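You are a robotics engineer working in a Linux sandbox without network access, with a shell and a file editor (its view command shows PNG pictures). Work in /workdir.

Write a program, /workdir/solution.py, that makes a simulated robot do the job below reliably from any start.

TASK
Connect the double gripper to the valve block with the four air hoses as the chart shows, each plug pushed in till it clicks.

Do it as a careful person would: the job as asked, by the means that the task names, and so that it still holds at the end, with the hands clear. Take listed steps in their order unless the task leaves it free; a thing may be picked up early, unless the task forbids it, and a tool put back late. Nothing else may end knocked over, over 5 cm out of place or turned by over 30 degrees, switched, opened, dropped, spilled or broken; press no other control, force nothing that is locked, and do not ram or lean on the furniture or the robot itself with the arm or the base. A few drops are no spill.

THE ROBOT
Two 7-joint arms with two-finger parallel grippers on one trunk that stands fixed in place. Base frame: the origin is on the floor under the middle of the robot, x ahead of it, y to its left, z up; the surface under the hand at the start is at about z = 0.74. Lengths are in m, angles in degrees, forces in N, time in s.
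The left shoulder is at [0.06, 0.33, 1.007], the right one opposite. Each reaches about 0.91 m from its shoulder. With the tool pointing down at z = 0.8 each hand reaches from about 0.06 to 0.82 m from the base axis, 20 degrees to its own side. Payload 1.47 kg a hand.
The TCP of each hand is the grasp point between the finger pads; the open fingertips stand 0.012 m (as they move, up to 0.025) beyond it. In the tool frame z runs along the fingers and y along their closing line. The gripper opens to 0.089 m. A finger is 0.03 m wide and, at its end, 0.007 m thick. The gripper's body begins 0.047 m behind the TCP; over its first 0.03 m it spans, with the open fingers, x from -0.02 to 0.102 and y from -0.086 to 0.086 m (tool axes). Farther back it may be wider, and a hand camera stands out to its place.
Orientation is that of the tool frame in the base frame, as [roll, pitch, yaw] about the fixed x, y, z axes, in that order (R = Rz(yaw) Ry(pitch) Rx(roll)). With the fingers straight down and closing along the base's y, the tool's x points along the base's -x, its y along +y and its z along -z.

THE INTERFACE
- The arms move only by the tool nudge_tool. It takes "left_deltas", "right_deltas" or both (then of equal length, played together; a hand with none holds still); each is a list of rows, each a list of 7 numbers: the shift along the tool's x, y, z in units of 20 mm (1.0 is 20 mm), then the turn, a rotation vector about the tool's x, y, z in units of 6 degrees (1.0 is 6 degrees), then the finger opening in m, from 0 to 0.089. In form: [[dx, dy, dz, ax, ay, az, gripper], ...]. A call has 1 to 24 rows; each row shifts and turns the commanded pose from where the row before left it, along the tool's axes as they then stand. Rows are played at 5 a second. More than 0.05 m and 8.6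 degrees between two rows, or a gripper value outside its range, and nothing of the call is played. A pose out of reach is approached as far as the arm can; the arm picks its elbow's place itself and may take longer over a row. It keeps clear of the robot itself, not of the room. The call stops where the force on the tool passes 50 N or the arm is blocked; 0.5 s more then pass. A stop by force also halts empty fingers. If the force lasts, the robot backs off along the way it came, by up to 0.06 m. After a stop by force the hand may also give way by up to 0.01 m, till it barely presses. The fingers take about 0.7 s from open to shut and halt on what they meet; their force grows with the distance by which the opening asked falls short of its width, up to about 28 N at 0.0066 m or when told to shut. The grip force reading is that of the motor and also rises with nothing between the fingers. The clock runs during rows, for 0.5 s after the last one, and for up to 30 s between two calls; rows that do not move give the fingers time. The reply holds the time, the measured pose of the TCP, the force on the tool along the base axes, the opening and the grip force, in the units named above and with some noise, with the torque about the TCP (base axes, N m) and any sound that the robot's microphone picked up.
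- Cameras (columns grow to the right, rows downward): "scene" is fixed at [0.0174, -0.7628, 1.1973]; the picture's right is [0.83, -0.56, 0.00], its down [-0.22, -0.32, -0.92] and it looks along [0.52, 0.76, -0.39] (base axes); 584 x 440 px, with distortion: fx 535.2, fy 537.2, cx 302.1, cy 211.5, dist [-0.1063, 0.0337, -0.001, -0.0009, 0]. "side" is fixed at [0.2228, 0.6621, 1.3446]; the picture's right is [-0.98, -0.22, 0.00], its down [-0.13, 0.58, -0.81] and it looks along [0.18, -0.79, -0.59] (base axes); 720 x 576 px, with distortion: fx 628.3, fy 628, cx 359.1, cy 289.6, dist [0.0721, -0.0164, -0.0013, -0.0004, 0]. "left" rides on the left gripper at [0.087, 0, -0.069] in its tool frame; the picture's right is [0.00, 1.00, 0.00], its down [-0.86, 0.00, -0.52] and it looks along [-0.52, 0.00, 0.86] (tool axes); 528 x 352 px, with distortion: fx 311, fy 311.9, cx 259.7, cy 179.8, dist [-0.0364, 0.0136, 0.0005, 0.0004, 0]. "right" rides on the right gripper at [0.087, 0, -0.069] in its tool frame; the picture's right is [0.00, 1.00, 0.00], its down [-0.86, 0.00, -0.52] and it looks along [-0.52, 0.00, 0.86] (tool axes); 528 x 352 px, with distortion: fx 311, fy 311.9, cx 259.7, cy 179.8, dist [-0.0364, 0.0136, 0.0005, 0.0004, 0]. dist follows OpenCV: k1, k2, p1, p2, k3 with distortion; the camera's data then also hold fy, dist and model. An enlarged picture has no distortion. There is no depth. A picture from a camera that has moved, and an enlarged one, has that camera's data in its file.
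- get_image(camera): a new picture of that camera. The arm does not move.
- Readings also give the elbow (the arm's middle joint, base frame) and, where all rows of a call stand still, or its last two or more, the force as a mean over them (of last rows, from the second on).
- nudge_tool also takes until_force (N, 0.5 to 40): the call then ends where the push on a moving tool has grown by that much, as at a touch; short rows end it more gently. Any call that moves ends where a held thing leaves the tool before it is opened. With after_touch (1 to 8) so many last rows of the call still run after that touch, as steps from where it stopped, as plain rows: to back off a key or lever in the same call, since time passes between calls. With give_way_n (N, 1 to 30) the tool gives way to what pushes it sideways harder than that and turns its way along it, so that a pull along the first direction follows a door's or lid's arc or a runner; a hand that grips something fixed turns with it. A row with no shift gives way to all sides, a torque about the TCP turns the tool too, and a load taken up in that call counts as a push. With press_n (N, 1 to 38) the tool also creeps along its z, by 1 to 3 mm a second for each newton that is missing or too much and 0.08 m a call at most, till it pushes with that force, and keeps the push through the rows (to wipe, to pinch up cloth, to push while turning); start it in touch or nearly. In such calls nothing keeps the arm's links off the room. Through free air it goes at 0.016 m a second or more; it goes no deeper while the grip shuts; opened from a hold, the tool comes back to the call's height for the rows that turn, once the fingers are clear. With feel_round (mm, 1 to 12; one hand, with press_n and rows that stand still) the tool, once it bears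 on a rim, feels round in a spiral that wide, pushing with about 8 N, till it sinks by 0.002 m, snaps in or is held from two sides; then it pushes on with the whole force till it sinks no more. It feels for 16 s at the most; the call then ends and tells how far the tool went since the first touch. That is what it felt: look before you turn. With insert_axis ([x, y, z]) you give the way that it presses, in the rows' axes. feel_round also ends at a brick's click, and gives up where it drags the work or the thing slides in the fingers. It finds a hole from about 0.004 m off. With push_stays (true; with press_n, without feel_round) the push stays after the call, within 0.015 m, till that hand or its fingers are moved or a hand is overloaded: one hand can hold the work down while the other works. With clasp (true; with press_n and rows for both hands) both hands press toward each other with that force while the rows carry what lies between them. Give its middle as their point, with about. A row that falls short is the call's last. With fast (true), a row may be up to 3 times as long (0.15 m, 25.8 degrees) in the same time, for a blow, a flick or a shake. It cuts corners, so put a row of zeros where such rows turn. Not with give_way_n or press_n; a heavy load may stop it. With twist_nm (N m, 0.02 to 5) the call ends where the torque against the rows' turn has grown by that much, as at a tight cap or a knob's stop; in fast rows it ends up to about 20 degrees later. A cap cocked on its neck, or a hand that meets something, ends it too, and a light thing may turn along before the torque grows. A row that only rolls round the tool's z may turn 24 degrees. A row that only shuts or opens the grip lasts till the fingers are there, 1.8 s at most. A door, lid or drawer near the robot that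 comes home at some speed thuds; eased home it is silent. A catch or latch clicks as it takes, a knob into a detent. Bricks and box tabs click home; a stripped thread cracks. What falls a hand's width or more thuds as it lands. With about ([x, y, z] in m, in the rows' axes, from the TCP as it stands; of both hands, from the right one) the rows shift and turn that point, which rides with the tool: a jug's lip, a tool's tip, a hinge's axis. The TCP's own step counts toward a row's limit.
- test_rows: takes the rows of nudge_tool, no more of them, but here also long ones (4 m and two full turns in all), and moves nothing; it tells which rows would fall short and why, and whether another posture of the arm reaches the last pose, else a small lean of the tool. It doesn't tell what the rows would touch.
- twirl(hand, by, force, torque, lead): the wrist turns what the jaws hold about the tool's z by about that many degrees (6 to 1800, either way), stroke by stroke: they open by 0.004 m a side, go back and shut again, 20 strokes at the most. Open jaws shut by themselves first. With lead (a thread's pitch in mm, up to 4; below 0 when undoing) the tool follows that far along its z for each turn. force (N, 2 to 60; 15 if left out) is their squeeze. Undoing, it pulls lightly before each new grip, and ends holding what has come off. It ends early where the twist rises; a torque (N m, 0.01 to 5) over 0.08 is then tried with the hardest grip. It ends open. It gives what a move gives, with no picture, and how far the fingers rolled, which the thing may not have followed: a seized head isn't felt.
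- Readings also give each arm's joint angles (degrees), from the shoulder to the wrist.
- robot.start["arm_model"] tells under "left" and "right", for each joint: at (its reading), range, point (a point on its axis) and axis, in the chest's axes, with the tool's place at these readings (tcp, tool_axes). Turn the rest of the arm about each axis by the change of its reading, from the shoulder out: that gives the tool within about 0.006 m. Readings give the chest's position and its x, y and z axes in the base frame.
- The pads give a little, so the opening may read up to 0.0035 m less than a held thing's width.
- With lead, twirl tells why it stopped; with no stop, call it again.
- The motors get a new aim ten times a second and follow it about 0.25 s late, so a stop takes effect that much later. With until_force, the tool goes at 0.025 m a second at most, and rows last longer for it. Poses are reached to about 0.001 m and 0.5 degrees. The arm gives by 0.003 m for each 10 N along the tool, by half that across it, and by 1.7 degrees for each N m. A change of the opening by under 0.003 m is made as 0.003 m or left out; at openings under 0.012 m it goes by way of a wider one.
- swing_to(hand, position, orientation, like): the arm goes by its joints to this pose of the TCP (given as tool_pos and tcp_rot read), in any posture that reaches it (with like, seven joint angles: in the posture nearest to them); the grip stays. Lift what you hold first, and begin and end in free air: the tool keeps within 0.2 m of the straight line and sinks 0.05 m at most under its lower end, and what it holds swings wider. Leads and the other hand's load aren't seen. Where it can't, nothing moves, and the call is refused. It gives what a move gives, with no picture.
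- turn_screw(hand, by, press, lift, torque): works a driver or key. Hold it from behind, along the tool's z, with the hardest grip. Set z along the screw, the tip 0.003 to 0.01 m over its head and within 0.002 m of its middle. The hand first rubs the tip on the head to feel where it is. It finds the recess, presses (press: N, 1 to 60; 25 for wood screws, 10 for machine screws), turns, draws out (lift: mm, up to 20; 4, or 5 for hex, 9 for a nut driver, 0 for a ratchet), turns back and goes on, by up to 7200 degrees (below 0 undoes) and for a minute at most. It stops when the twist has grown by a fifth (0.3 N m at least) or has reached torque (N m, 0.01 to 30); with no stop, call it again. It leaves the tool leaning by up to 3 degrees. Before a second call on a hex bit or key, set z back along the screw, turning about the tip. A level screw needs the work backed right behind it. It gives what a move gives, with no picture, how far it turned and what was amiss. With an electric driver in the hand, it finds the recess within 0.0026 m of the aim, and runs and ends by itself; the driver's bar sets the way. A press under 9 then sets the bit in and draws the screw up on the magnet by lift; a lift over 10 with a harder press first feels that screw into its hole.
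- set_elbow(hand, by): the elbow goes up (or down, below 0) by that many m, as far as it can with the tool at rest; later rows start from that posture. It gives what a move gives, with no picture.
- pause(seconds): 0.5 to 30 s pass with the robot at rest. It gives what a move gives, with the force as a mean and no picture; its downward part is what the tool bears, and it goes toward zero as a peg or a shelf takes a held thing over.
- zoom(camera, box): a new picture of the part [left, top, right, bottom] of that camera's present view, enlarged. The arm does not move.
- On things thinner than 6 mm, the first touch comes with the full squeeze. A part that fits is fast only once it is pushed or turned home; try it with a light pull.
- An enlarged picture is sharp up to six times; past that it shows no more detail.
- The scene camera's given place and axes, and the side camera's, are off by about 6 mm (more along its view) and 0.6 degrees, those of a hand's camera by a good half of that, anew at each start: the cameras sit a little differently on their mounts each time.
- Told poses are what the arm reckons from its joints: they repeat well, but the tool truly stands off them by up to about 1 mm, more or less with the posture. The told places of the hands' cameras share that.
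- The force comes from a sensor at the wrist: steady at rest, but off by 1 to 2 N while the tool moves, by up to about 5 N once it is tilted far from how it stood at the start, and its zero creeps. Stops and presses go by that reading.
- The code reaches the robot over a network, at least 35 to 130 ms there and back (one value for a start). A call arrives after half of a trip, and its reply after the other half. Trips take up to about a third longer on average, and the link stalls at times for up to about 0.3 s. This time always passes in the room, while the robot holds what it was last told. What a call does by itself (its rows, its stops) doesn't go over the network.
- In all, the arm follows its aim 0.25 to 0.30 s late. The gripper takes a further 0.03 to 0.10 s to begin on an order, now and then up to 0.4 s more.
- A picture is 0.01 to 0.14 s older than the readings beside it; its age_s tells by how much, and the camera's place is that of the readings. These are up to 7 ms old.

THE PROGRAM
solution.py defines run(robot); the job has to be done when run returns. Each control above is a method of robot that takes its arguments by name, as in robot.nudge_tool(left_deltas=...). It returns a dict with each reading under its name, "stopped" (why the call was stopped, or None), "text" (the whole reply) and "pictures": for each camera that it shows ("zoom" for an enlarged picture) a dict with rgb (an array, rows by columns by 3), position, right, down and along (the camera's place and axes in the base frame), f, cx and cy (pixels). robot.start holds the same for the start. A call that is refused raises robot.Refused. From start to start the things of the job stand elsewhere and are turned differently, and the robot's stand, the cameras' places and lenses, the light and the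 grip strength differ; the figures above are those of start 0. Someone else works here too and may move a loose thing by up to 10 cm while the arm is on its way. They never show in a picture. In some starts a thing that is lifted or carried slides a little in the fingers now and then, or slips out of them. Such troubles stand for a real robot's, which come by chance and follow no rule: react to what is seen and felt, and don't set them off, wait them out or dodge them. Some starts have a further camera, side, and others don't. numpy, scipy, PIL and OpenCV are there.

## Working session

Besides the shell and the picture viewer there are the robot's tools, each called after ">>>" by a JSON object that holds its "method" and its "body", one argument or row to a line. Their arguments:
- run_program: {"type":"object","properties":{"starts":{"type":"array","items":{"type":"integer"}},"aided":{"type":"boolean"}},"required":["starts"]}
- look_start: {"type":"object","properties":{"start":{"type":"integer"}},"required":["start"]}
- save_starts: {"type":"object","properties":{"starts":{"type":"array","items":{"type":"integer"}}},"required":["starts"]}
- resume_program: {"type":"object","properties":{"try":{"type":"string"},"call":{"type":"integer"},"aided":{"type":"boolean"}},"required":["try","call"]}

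Start 0 reads:
time: 0.0
left_tool_pos: [0.3758, 0.1103, 1.0985]
left_tcp_rot: [-180.0, 0.0, -179.9]
left_wrist_force: [0.0, 0.0, 0.0]
left_ft_torque: [0.0, 0.0, 0.0]
left_opening: 0.0889
left_grip_force: 0.1
left_joint angles: [51.6, -18.5, -13.7, 113.5, -4.3, 84.5, -140.9]
left_elbow: [0.0421, 0.373, 1.3011]
right_tool_pos: [0.4204, -0.1943, 1.0886]
right_tcp_rot: [179.9, 0.1, 179.9]
right_wrist_force: [0.0, 0.0, 0.0]
right_ft_torque: [0.0, 0.0, 0.0]
right_opening: 0.0889
right_grip_force: 0.0
right_joint angles: [81.4, -29.4, -46.1, 114.4, -20.8, 87.1, -139.6]
right_elbow: [0.0811, -0.4469, 1.2801]
chest position: [-0.0001, 0.0, 1.0068]
chest axes: [[1.0, 0.0004, 0.0], [-0.0004, 1.0, 0.0], [0.0, 0.0, 1.0]]
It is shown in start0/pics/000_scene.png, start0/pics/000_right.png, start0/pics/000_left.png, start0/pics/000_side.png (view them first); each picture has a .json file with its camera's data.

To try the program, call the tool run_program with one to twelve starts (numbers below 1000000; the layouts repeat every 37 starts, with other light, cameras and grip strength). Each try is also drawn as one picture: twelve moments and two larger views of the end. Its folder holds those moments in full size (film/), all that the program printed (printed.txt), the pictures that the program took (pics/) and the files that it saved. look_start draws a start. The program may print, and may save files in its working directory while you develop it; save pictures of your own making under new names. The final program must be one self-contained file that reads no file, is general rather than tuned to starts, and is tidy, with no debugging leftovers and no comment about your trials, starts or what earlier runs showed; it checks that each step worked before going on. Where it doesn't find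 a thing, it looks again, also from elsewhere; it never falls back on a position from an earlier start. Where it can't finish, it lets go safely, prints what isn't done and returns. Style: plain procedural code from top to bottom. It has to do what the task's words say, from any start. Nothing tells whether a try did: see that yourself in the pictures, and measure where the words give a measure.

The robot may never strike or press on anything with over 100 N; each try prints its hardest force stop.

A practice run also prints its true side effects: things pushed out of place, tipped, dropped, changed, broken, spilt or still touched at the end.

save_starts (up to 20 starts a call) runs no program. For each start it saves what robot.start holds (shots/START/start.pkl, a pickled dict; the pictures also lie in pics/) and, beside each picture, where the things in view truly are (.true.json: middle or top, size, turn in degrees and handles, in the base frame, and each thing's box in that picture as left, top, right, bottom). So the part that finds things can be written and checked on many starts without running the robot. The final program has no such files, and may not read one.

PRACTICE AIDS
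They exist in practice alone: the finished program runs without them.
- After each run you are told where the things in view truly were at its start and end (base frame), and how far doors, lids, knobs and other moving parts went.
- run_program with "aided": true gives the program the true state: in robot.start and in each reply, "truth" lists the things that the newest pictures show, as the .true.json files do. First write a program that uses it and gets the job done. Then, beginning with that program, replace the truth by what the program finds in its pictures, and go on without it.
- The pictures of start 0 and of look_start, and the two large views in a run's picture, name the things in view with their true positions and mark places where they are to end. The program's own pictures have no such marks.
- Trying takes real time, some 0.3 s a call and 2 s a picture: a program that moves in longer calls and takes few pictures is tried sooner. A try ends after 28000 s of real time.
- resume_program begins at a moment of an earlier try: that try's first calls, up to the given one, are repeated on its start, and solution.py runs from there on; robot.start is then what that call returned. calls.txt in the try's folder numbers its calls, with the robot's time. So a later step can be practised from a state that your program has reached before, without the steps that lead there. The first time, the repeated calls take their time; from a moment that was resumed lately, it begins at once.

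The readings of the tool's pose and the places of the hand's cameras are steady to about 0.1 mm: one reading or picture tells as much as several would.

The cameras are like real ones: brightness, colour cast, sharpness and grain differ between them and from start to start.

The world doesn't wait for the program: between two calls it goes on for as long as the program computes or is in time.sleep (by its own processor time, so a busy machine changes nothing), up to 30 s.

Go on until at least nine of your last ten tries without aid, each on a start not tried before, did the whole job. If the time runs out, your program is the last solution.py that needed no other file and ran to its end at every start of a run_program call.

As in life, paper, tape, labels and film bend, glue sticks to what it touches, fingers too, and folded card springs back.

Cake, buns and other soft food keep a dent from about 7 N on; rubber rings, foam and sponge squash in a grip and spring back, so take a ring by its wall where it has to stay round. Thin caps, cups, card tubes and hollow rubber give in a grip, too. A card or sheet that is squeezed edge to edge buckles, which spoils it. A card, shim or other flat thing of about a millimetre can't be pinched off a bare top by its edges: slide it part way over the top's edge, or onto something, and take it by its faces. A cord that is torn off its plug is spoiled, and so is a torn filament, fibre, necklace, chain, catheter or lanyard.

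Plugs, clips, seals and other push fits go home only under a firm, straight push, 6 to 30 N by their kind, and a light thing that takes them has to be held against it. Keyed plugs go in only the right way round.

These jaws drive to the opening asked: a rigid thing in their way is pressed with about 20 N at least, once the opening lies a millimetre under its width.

```bash
cd /workdir; ls -laR . | head -50; cat start0/pics/*.json; nproc; python3 -V
```

```text
.:
total 16
drwxr-xr-x  4 agent agent 4096 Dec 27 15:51 .
drwxr-xr-x 22 root  root  4096 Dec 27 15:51 ..
drwxr-xr-x  2 agent agent 4096 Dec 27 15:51 pics
drwxr-xr-x  3 agent agent 4096 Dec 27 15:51 start0

./pics:
total 8
drwxr-xr-x 2 agent agent 4096 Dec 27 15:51 .
drwxr-xr-x 4 agent agent 4096 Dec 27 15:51 ..

./start0:
total 12
drwxr-xr-x 3 agent agent 4096 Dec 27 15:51 .
drwxr-xr-x 4 agent agent 4096 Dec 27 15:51 ..
drwxr-xr-x 2 agent agent 4096 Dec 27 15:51 pics

./start0/pics:
total 1448
drwxr-xr-x 2 agent agent   4096 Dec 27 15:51 .
drwxr-xr-x 3 agent agent   4096 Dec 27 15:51 ..
-rw-r--r-- 1 agent agent    274 Jan  1  1970 000_left.json
-rw-r--r-- 1 agent agent 266899 Jan  1  1970 000_left.png
-rw-r--r-- 1 agent agent    275 Jan  1  1970 000_right.json
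-rw-r--r-- 1 agent agent 230855 Jan  1  1970 000_right.png
-rw-r--r-- 1 agent agent    277 Jan  1  1970 000_scene.json
-rw-r--r-- 1 agent agent 353284 Jan  1  1970 000_scene.png
-rw-r--r-- 1 agent agent    277 Jan  1  1970 000_side.json
-rw-r--r-- 1 agent agent 593957 Jan  1  1970 000_side.png
{"position": [0.2886, 0.1095, 1.1684], "right": [-0.0006, 1.0, -0.0001], "down": [0.8555, 0.0006, 0.5177], "along": [0.5177, 0.0003, -0.8555], "f": 311.0, "cx": 259.7, "cy": 179.8, "fy": 311.9, "dist": [-0.0364, 0.0136, 0.0005, 0.0004, 0], "model": "radial", "age_s": 0.035}{"position": [0.3334, -0.1941, 1.1577], "right": [0.0035, 1.0, 0.0016], "down": [0.8552, -0.0039, 0.5182], "along": [0.5182, -0.0004, -0.8553], "f": 311.0, "cx": 259.7, "cy": 179.8, "fy": 311.9, "dist": [-0.0364, 0.0136, 0.0005, 0.0004, 0], "model": "radial", "age_s": 0.034}{"position": [0.0174, -0.7628, 1.1973], "right": [0.8275, -0.5614, 0.0], "down": [-0.2184, -0.322, -0.9212], "along": [0.5172, 0.7623, -0.3891], "f": 535.2, "cx": 302.1, "cy": 211.5, "fy": 537.2, "dist": [-0.1063, 0.0337, -0.001, -0.0009, 0], "model": "radial", "age_s": 0.066}{"position": [0.2228, 0.6621, 1.3446], "right": [-0.9756, -0.2196, 0.0], "down": [-0.1296, 0.5756, -0.8074], "along": [0.1773, -0.7877, -0.59], "f": 628.3, "cx": 359.1, "cy": 289.6, "fy": 628.0, "dist": [0.0721, -0.0164, -0.0013, -0.0004, 0], "model": "radial", "age_s": 0.109}2
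Python 3.13.15
```

View /workdir/start0/pics/000_scene.png

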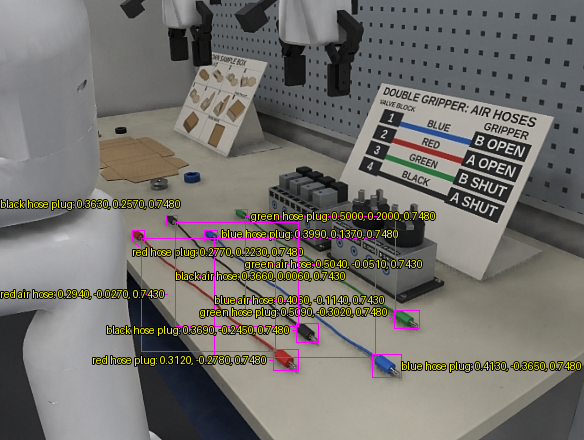

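View /workdir/start0/pics/000_right.png

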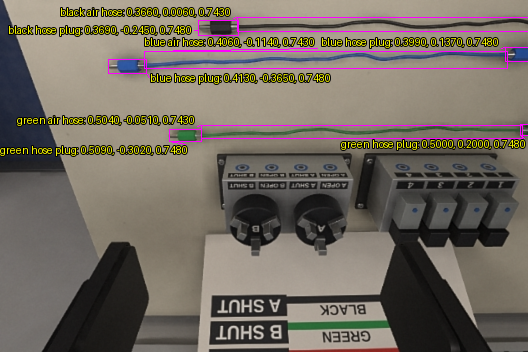

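View /workdir/start0/pics/000_left.png

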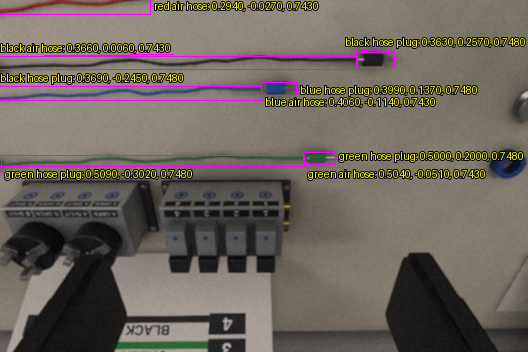

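View /workdir/start0/pics/000_side.png

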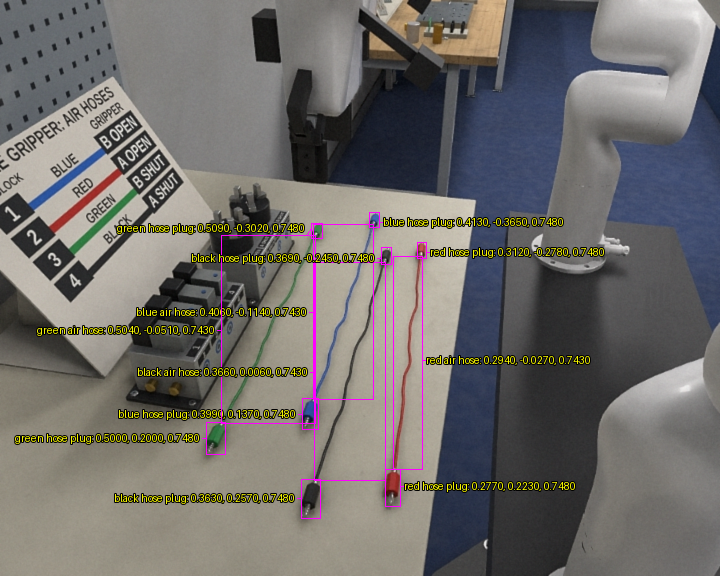

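>>> {"method": "save_starts", "body": {
  "starts": [0,1,2,3,4,5,6,7,8,9,10,11,12,13,14,15,16,17,18,19]
}}

```text
shots/0: start.pkl, pics/000_scene.true.json, pics/000_right.true.json, pics/000_left.true.json, pics/000_side.true.json
shots/1: start.pkl, pics/000_scene.true.json, pics/000_right.true.json, pics/000_left.true.json, pics/000_side.true.json
shots/2: start.pkl, pics/000_scene.true.json, pics/000_right.true.json, pics/000_left.true.json, pics/000_side.true.json
shots/3: start.pkl, pics/000_scene.true.json, pics/000_right.true.json, pics/000_left.true.json, pics/000_side.true.json
shots/4: start.pkl, pics/000_scene.true.json, pics/000_right.true.json, pics/000_left.true.json, pics/000_side.true.json
shots/5: start.pkl, pics/000_scene.true.json, pics/000_right.true.json, pics/000_left.true.json, pics/000_side.true.json
shots/6: start.pkl, pics/000_scene.true.json, pics/000_right.true.json, pics/000_left.true.json, pics/000_side.true.json
shots/7: start.pkl, pics/000_scene.true.json, pics/000_right.true.json, pics/000_left.true.json, pics/000_side.true.json
shots/8: start.pkl, pics/000_scene.true.json, pics/000_right.true.json, pics/000_left.true.json, pics/000_side.true.json
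shots/9: start.pkl, pics/000_scene.true.json, pics/000_right.true.json, pics/000_left.true.json, pics/000_side.true.json
shots/10: start.pkl, pics/000_scene.true.json, pics/000_right.true.json, pics/000_left.true.json, pics/000_side.true.json
shots/11: start.pkl, pics/000_scene.true.json, pics/000_right.true.json, pics/000_left.true.json, pics/000_side.true.json
shots/12: start.pkl, pics/000_scene.true.json, pics/000_right.true.json, pics/000_left.true.json, pics/000_side.true.json
shots/13: start.pkl, pics/000_scene.true.json, pics/000_right.true.json, pics/000_left.true.json, pics/000_side.true.json
shots/14: start.pkl, pics/000_scene.true.json, pics/000_right.true.json, pics/000_left.true.json, pics/000_side.true.json
shots/15: start.pkl, pics/000_scene.true.json, pics/000_right.true.json, pics/000_left.true.json, pics/000_side.true.json
shots/16: start.pkl, pics/000_scene.true.json, pics/000_right.true.json, pics/000_left.true.json, pics/000_side.true.json
shots/17: start.pkl, pics/000_scene.true.json, pics/000_right.true.json, pics/000_left.true.json, pics/000_side.true.json
shots/18: start.pkl, pics/000_scene.true.json, pics/000_right.true.json, pics/000_left.true.json, pics/000_side.true.json
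shots/19: start.pkl, pics/000_scene.true.json, pics/000_right.true.json, pics/000_left.true.json, pics/000_side.true.json
```

```bash
cd /workdir; ls -R shots | head -40; cat shots/0/pics/*scene*.true.json; pip list 2>/dev/null; fc-list | head
```

```text
shots:
0
1
10
11
12
13
14
15
16
17
18
19
2
3
4
5
6
7
8
9

shots/0:
pics
start.pkl

shots/0/pics:
000_left.json
000_left.png
000_left.true.json
000_right.json
000_right.png
000_right.true.json
000_scene.json
000_scene.png
000_scene.true.json
000_side.json
000_side.png
000_side.true.json

{"time_s": 0.0, "things": [{"name": "blue air hose", "centre": [0.406, -0.114, 0.743], "corners": [[0.399, 0.115, 0.748], [0.412, -0.343, 0.748], [0.412, -0.343, 0.748], [0.399, 0.115, 0.748]], "top_z": 0.748, "box": [214, 238, 375, 357]}, {"name": "blue hose plug", "centre": [0.399, 0.137, 0.748], "size": [0.016, 0.016, 0.046], "yaw": -178.0, "tilt": 90, "foot_top_z": [0.737, 0.758], "box": [204, 230, 217, 241]}, {"name": "blue hose plug", "centre": [0.413, -0.365, 0.748], "size": [0.016, 0.016, 0.046], "yaw": -178.0, "tilt": 90, "foot_top_z": [0.737, 0.758], "box": [372, 354, 401, 377]}, {"name": "red air hose", "centre": [0.294, -0.027, 0.743], "corners": [[0.278, 0.201, 0.748], [0.31, -0.256, 0.748], [0.31, -0.256, 0.748], [0.278, 0.201, 0.748]], "top_z": 0.748, "box": [141, 238, 275, 351]}, {"name": "red hose plug", "centre": [0.277, 0.223, 0.748], "size": [0.016, 0.016, 0.046], "yaw": -176.0, "tilt": 90, "foot_top_z": [0.737, 0.758], "box": [132, 230, 144, 241]}, {"name": "red hose plug", "centre": [0.312, -0.278, 0.748], "size": [0.016, 0.016, 0.046], "yaw": -176.0, "tilt": 90, "foot_top_z": [0.737, 0.758], "box": [273, 349, 298, 370]}, {"name": "green air hose", "centre": [0.504, -0.051, 0.743], "corners": [[0.5, 0.178, 0.748],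 [0.508, -0.28, 0.748], [0.508, -0.28, 0.748], [0.5, 0.178, 0.748]], "top_z": 0.748, "box": [245, 216, 395, 313]}, {"name": "green hose plug", "centre": [0.5, 0.2, 0.748], "size": [0.016, 0.016, 0.046], "yaw": -179.0, "tilt": 90, "foot_top_z": [0.737, 0.758], "box": [235, 209, 247, 219]}, {"name": "green hose plug", "centre": [0.509, -0.302, 0.748], "size": [0.016, 0.016, 0.046], "yaw": -179.0, "tilt": 90, "foot_top_z": [0.737, 0.758], "box": [394, 310, 419, 328]}, {"name": "black air hose", "centre": [0.366, 0.006, 0.743], "corners": [[0.363, 0.235, 0.748], [0.369, -0.223, 0.748], [0.369, -0.223, 0.748], [0.363, 0.235, 0.748]], "top_z": 0.748, "box": [175, 222, 298, 326]}, {"name": "black hose plug", "centre": [0.363, 0.257, 0.748], "size": [0.016, 0.016, 0.046], "yaw": -179.0, "tilt": 90, "foot_top_z": [0.737, 0.758], "box": [166, 215, 177, 225]}, {"name": "black hose plug", "centre": [0.369, -0.245, 0.748], "size": [0.016, 0.016, 0.046], "yaw": -179.0, "tilt": 90, "foot_top_z": [0.737, 0.758], "box": [296, 323, 318, 342]}]}bash: fc-list: command not found
```

>>> {"method": "save_starts", "body": {
  "starts": [20,21,22,23,24,25,26,27,28,29,30,31,32,33,34,35,36,37,38,39]
}}

```text
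shots/20: start.pkl, pics/000_scene.true.json, pics/000_right.true.json, pics/000_left.true.json, pics/000_side.true.json
shots/21: start.pkl, pics/000_scene.true.json, pics/000_right.true.json, pics/000_left.true.json, pics/000_side.true.json
shots/22: start.pkl, pics/000_scene.true.json, pics/000_right.true.json, pics/000_left.true.json, pics/000_side.true.json
shots/23: start.pkl, pics/000_scene.true.json, pics/000_right.true.json, pics/000_left.true.json, pics/000_side.true.json
shots/24: start.pkl, pics/000_scene.true.json, pics/000_right.true.json, pics/000_left.true.json, pics/000_side.true.json
shots/25: start.pkl, pics/000_scene.true.json, pics/000_right.true.json, pics/000_left.true.json, pics/000_side.true.json
shots/26: start.pkl, pics/000_scene.true.json, pics/000_right.true.json, pics/000_left.true.json, pics/000_side.true.json
shots/27: start.pkl, pics/000_scene.true.json, pics/000_right.true.json, pics/000_left.true.json, pics/000_side.true.json
shots/28: start.pkl, pics/000_scene.true.json, pics/000_right.true.json, pics/000_left.true.json, pics/000_side.true.json
shots/29: start.pkl, pics/000_scene.true.json, pics/000_right.true.json, pics/000_left.true.json, pics/000_side.true.json
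shots/30: start.pkl, pics/000_scene.true.json, pics/000_right.true.json, pics/000_left.true.json, pics/000_side.true.json
shots/31: start.pkl, pics/000_scene.true.json, pics/000_right.true.json, pics/000_left.true.json, pics/000_side.true.json
shots/32: start.pkl, pics/000_scene.true.json, pics/000_right.true.json, pics/000_left.true.json, pics/000_side.true.json
shots/33: start.pkl, pics/000_scene.true.json, pics/000_right.true.json, pics/000_left.true.json, pics/000_side.true.json
shots/34: start.pkl, pics/000_scene.true.json, pics/000_right.true.json, pics/000_left.true.json, pics/000_side.true.json
shots/35: start.pkl, pics/000_scene.true.json, pics/000_right.true.json, pics/000_left.true.json, pics/000_side.true.json
shots/36: start.pkl, pics/000_scene.true.json, pics/000_right.true.json, pics/000_left.true.json, pics/000_side.true.json
shots/37: start.pkl, pics/000_scene.true.json, pics/000_right.true.json, pics/000_left.true.json, pics/000_side.true.json
shots/38: start.pkl, pics/000_scene.true.json, pics/000_right.true.json, pics/000_left.true.json, pics/000_side.true.json
shots/39: start.pkl, pics/000_scene.true.json, pics/000_right.true.json, pics/000_left.true.json, pics/000_side.true.json
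```

```bash
cd /workdir; mkdir -p tmp; cat > tools_mont.py <<'E'
import sys,cv2,numpy as np
def mont(files,cols,out,scale=1.0,labels=None):
    ims=[]
    for i,f in enumerate(files):
        im=cv2.imread(f) if isinstance(f,str) else f
        if im is None: im=np.zeros((10,10,3),np.uint8)
        if scale!=1: im=cv2.resize(im,None,fx=scale,fy=scale,interpolation=cv2.INTER_AREA if scale<1 else cv2.INTER_CUBIC)
        im=im.copy()
        lab=labels[i] if labels else (f if isinstance(f,str) else str(i))
        cv2.putText(im,str(lab)[-40:],(3,14),0,0.45,(0,255,255),1)
        ims.append(im)
    h=max(i.shape[0] for i in ims);w=max(i.shape[1] for i in ims)
    rows=(len(ims)+cols-1)//cols
    M=np.zeros((rows*h,cols*w,3),np.uint8)
    for i,im in enumerate(ims):
        M[i//cols*h:i//cols*h+im.shape[0],i%cols*w:i%cols*w+im.shape[1]]=im
    cv2.imwrite(out,M)
if __name__=='__main__':
    mont(sys.argv[4:],int(sys.argv[1]),sys.argv[3],float(sys.argv[2]))
E
python3 tools_mont.py 3 1 tmp/a.png $(for i in 1 2 3 4 5 6 7 8 9; do echo shots/$i/pics/000_scene.png; done)
python3 tools_mont.py 3 1 tmp/b.png $(for i in 10 11 12 13 14 15 16 17 18; do echo shots/$i/pics/000_scene.png; done)
```

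```text
(no output)
```

View /workdir/tmp/a.png

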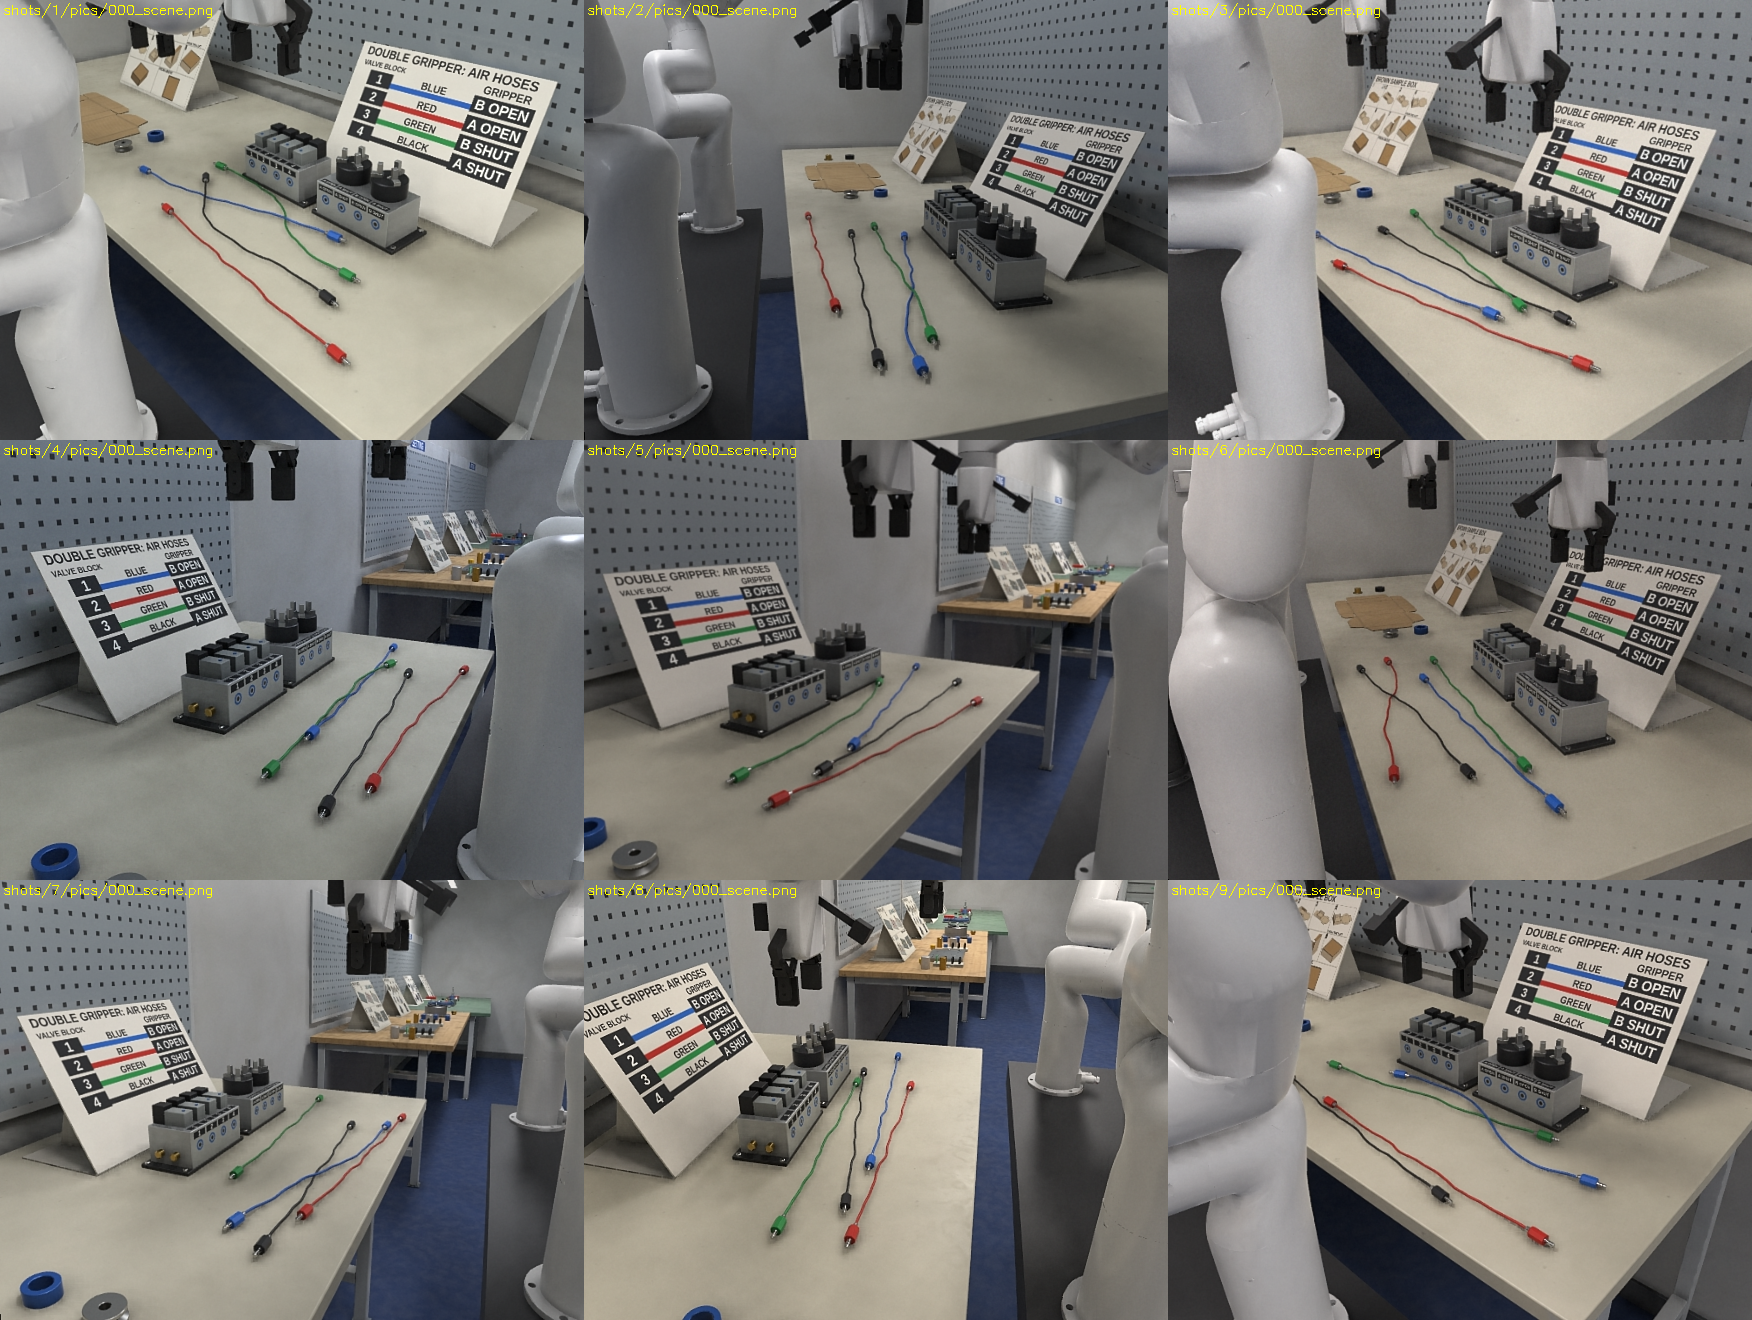

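View /workdir/tmp/b.png

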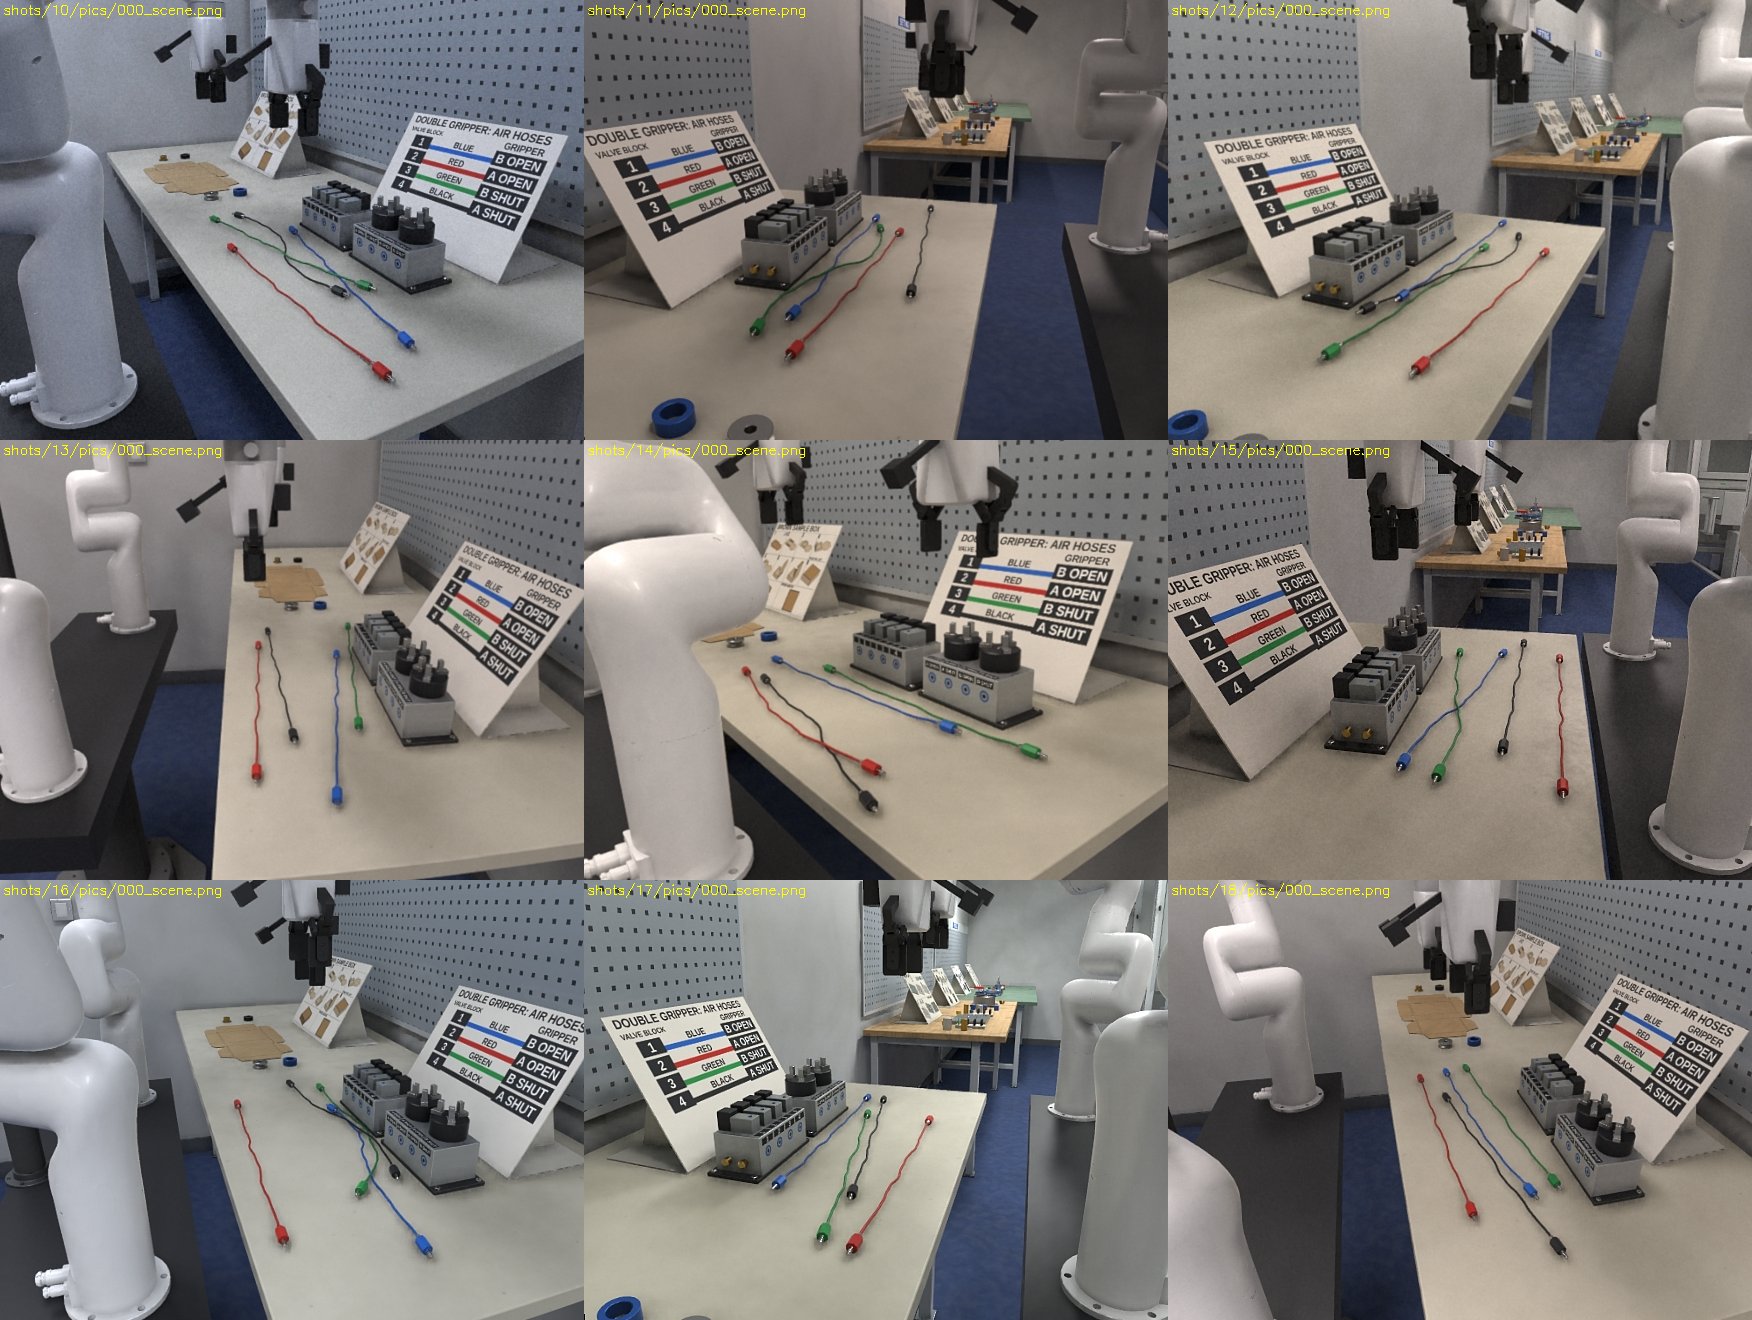

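```bash
cd /workdir; python3 tools_mont.py 5 0.7 tmp/a.png $(for i in $(seq 19 38); do echo shots/$i/pics/000_scene.png; done)
python3 - <<'E'
import json,pickle,numpy as np,glob
for s in range(40):
    T={}
    for f in sorted(glob.glob(f'shots/{s}/pics/*.true.json')):
        for t in json.load(open(f))['things']:
            T[(t['name'],tuple(t['centre']))]=t
    st=pickle.load(open(f'shots/{s}/start.pkl','rb'))
    o=''
    for c in ['blue','red','green','black']:
        ps=sorted([t for k,t in T.items() if k[0]==c+' hose plug'],key=lambda t:-t['centre'][1])
        o+=' %s '%c[:3]+' '.join('%.2f,%.2f'%tuple(p['centre'][:2]) for p in ps)
    print(s,o,'z',ps[0]['centre'][2],[k[0] for k in T if 'hose' not in k[0]], st['chest position'], list(st['pictures'])[3:])
E
```

```text
0  blu 0.40,0.14 0.41,-0.36 red 0.28,0.22 0.31,-0.28 gre 0.50,0.20 0.51,-0.30 bla 0.36,0.26 0.37,-0.24 z 0.748 [] [-0.0001, 0.0, 1.0068] ['side']
1  blu 0.44,0.28 0.56,-0.21 red 0.39,0.09 0.35,-0.41 gre 0.58,0.17 0.49,-0.30 bla 0.52,0.15 0.43,-0.32 z 0.748 ['steel pulley', 'blue spacer'] [-0.0002, -0.0001, 1.0071] ['side']
2  blu 0.48,0.15 0.38,-0.34 red 0.28,0.35 0.29,-0.15 gre 0.43,0.23 0.41,-0.27 bla 0.37,0.19 0.33,-0.31 z 0.748 [] [0.0, -0.0002, 1.007] ['side']
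3  blu 0.29,0.22 0.40,-0.27 red 0.28,0.04 0.41,-0.44 gre 0.54,0.22 0.45,-0.27 bla 0.42,0.16 0.48,-0.34 z 0.748 [] [-0.0, 0.0001, 1.0071] ['side']
4  blu 0.37,0.16 0.40,-0.34 red 0.24,0.25 0.22,-0.25 gre 0.37,0.28 0.37,-0.22 bla 0.27,0.32 0.32,-0.18 z 0.748 ['steel pulley'] [0.0001, 0.0, 1.0071] ['side']
5  blu 0.49,0.17 0.61,-0.32 red 0.48,0.36 0.39,-0.13 gre 0.57,0.34 0.62,-0.16 bla 0.48,0.26 0.47,-0.24 z 0.748 [] [0.0, 0.0001, 1.007] ['side']
6  blu 0.37,0.23 0.41,-0.27 red 0.32,0.37 0.22,-0.12 gre 0.42,0.33 0.41,-0.17 bla 0.24,0.34 0.33,-0.16 z 0.748 [] [0.0001, 0.0001, 1.0072] ['side']
7  blu 0.49,0.32 0.38,-0.17 red 0.41,0.26 0.36,-0.24 gre 0.57,0.18 0.59,-0.32 bla 0.43,0.36 0.46,-0.14 z 0.748 [] [-0.0001, -0.0, 1.0071] ['side']
8  blu 0.41,0.08 0.45,-0.42 red 0.39,0.26 0.39,-0.24 gre 0.49,0.26 0.51,-0.24 bla 0.42,0.19 0.51,-0.30 z 0.748 [] [-0.0001, 0.0, 1.007] ['side']
9  blu 0.55,0.05 0.51,-0.43 red 0.39,0.06 0.36,-0.44 gre 0.48,0.19 0.56,-0.31 bla 0.39,0.21 0.34,-0.28 z 0.748 [] [0.0001, 0.0001, 1.0069] ['side']
10  blu 0.55,0.07 0.48,-0.43 red 0.39,0.03 0.41,-0.47 gre 0.41,0.23 0.53,-0.25 bla 0.48,0.23 0.48,-0.25 z 0.748 [] [0.0001, -0.0, 1.0069] ['side']
11  blu 0.59,0.14 0.61,-0.36 red 0.55,0.23 0.53,-0.27 gre 0.62,0.19 0.58,-0.29 bla 0.44,0.02 0.50,-0.48 z 0.748 [] [0.0, -0.0, 1.007] ['side']
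12  blu 0.53,0.14 0.53,-0.36 red 0.40,0.32 0.37,-0.18 gre 0.52,0.34 0.50,-0.16 bla 0.56,0.20 0.46,-0.27 z 0.748 [] [0.0, 0.0001, 1.0072] ['side']
13  blu 0.59,0.07 0.50,-0.42 red 0.41,0.14 0.39,-0.36 gre 0.66,0.26 0.58,-0.24 bla 0.44,0.24 0.46,-0.26 z 0.748 ['steel pulley'] [-0.0001, -0.0, 1.0071] ['side']
14  blu 0.44,0.24 0.48,-0.26 red 0.35,0.21 0.31,-0.29 gre 0.49,0.11 0.51,-0.39 bla 0.36,0.14 0.26,-0.35 z 0.748 [] [0.0001, 0.0, 1.0071] ['side']
15  blu 0.46,0.24 0.36,-0.25 red 0.23,0.26 0.23,-0.24 gre 0.40,0.26 0.46,-0.24 bla 0.32,0.17 0.31,-0.33 z 0.748 ['blue spacer'] [-0.0001, 0.0, 1.0069] ['side']
16  blu 0.51,0.12 0.46,-0.37 red 0.30,0.21 0.28,-0.29 gre 0.53,0.26 0.43,-0.21 bla 0.46,0.31 0.51,-0.18 z 0.748 [] [-0.0, 0.0001, 1.007] ['side']
17  blu 0.55,0.21 0.57,-0.29 red 0.38,0.33 0.38,-0.17 gre 0.42,0.32 0.53,-0.17 bla 0.43,0.20 0.53,-0.29 z 0.748 [] [-0.0002, -0.0001, 1.007] ['side']
18  blu 0.44,0.39 0.49,-0.10 red 0.36,0.37 0.38,-0.13 gre 0.49,0.41 0.55,-0.09 bla 0.41,0.26 0.49,-0.24 z 0.748 [] [-0.0001, -0.0001, 1.0069] ['side']
19  blu 0.59,0.35 0.52,-0.14 red 0.36,0.33 0.38,-0.17 gre 0.60,0.20 0.54,-0.30 bla 0.43,0.28 0.46,-0.22 z 0.748 [] [-0.0001, 0.0001, 1.007] ['side']
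20  blu 0.34,0.25 0.44,-0.24 red 0.41,0.23 0.27,-0.24 gre 0.43,0.13 0.42,-0.37 bla 0.28,0.20 0.31,-0.30 z 0.748 [] [-0.0, 0.0001, 1.0071] ['side']
21  blu 0.55,0.42 0.59,-0.08 red 0.41,0.23 0.52,-0.26 gre 0.54,0.34 0.55,-0.16 bla 0.44,0.34 0.45,-0.16 z 0.748 [] [-0.0003, 0.0001, 1.0069] ['side']
22  blu 0.41,0.28 0.34,-0.21 red 0.26,0.13 0.33,-0.36 gre 0.48,0.25 0.40,-0.24 bla 0.38,0.15 0.44,-0.35 z 0.748 ['blue spacer', 'steel pulley'] [0.0001, 0.0001, 1.0068] ['side']
23  blu 0.44,0.32 0.36,-0.17 red 0.25,0.11 0.32,-0.39 gre 0.41,0.25 0.38,-0.25 bla 0.32,0.22 0.32,-0.28 z 0.748 [] [0.0, -0.0, 1.007] ['side']
24  blu 0.47,0.39 0.35,-0.10 red 0.26,0.23 0.35,-0.26 gre 0.45,0.21 0.42,-0.28 bla 0.37,0.34 0.46,-0.15 z 0.748 ['steel pulley', 'blue spacer'] [0.0001, 0.0001, 1.0069] ['side']
25  blu 0.48,0.11 0.55,-0.39 red 0.28,0.07 0.33,-0.43 gre 0.57,0.27 0.44,-0.22 bla 0.36,0.05 0.40,-0.46 z 0.748 [] [0.0, -0.0001, 1.0071] ['side']
26  blu 0.52,0.27 0.42,-0.22 red 0.27,0.10 0.32,-0.40 gre 0.44,0.20 0.49,-0.28 bla 0.35,0.07 0.36,-0.43 z 0.748 ['steel pulley', 'blue spacer'] [0.0001, 0.0, 1.0071] ['side']
27  blu 0.30,0.37 0.36,-0.13 red 0.27,0.21 0.31,-0.29 gre 0.44,0.35 0.46,-0.15 bla 0.36,0.41 0.44,-0.08 z 0.748 [] [-0.0, -0.0001, 1.007] ['side']
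28  blu 0.54,0.05 0.48,-0.45 red 0.37,0.17 0.34,-0.34 gre 0.60,0.25 0.52,-0.24 bla 0.48,0.19 0.53,-0.30 z 0.748 [] [0.0002, -0.0001, 1.0069] ['side']
29  blu 0.42,0.17 0.54,-0.32 red 0.37,0.04 0.39,-0.46 gre 0.55,0.10 0.52,-0.41 bla 0.50,0.11 0.43,-0.38 z 0.748 [] [0.0, 0.0001, 1.0071] ['side']
30  blu 0.32,0.36 0.37,-0.14 red 0.25,0.30 0.21,-0.20 gre 0.40,0.18 0.49,-0.30 bla 0.45,0.35 0.43,-0.15 z 0.748 [] [-0.0003, 0.0002, 1.007] ['side']
31  blu 0.36,0.30 0.39,-0.20 red 0.26,0.26 0.28,-0.24 gre 0.47,0.27 0.44,-0.23 bla 0.34,0.15 0.37,-0.35 z 0.748 [] [-0.0, -0.0, 1.007] ['side']
32  blu 0.40,0.12 0.45,-0.38 red 0.34,0.09 0.40,-0.41 gre 0.40,0.33 0.48,-0.17 bla 0.27,0.21 0.37,-0.28 z 0.748 ['steel pulley', 'blue spacer'] [0.0001, 0.0001, 1.0071] ['side']
33  blu 0.35,0.33 0.45,-0.16 red 0.27,0.27 0.23,-0.23 gre 0.50,0.26 0.39,-0.23 bla 0.43,0.26 0.31,-0.23 z 0.748 [] [-0.0001, 0.0001, 1.0071] ['side']
34  blu 0.55,0.30 0.55,-0.20 red 0.41,0.18 0.34,-0.31 gre 0.53,0.22 0.50,-0.28 bla 0.34,0.36 0.41,-0.14 z 0.748 [] [0.0002, 0.0, 1.007] ['side']
35  blu 0.22,0.26 0.34,-0.23 red 0.38,0.09 0.36,-0.42 gre 0.41,0.29 0.43,-0.21 bla 0.32,0.18 0.30,-0.32 z 0.748 [] [-0.0, 0.0001, 1.0069] ['side']
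36  blu 0.52,0.07 0.59,-0.43 red 0.42,0.23 0.44,-0.28 gre 0.53,0.13 0.53,-0.37 bla 0.47,0.16 0.55,-0.34 z 0.748 [] [-0.0002, 0.0001, 1.0069] ['side']
37  blu 0.40,0.14 0.41,-0.36 red 0.28,0.22 0.31,-0.28 gre 0.50,0.20 0.51,-0.30 bla 0.36,0.26 0.37,-0.24 z 0.748 [] [-0.0001, -0.0001, 1.007] ['side']
38  blu 0.44,0.28 0.56,-0.21 red 0.39,0.09 0.35,-0.41 gre 0.58,0.17 0.49,-0.30 bla 0.52,0.15 0.43,-0.32 z 0.748 [] [-0.0001, -0.0, 1.0069] ['side']
39  blu 0.48,0.15 0.38,-0.34 red 0.28,0.35 0.29,-0.15 gre 0.43,0.23 0.41,-0.27 bla 0.37,0.19 0.33,-0.31 z 0.748 [] [0.0002, 0.0002, 1.007] ['side']
```

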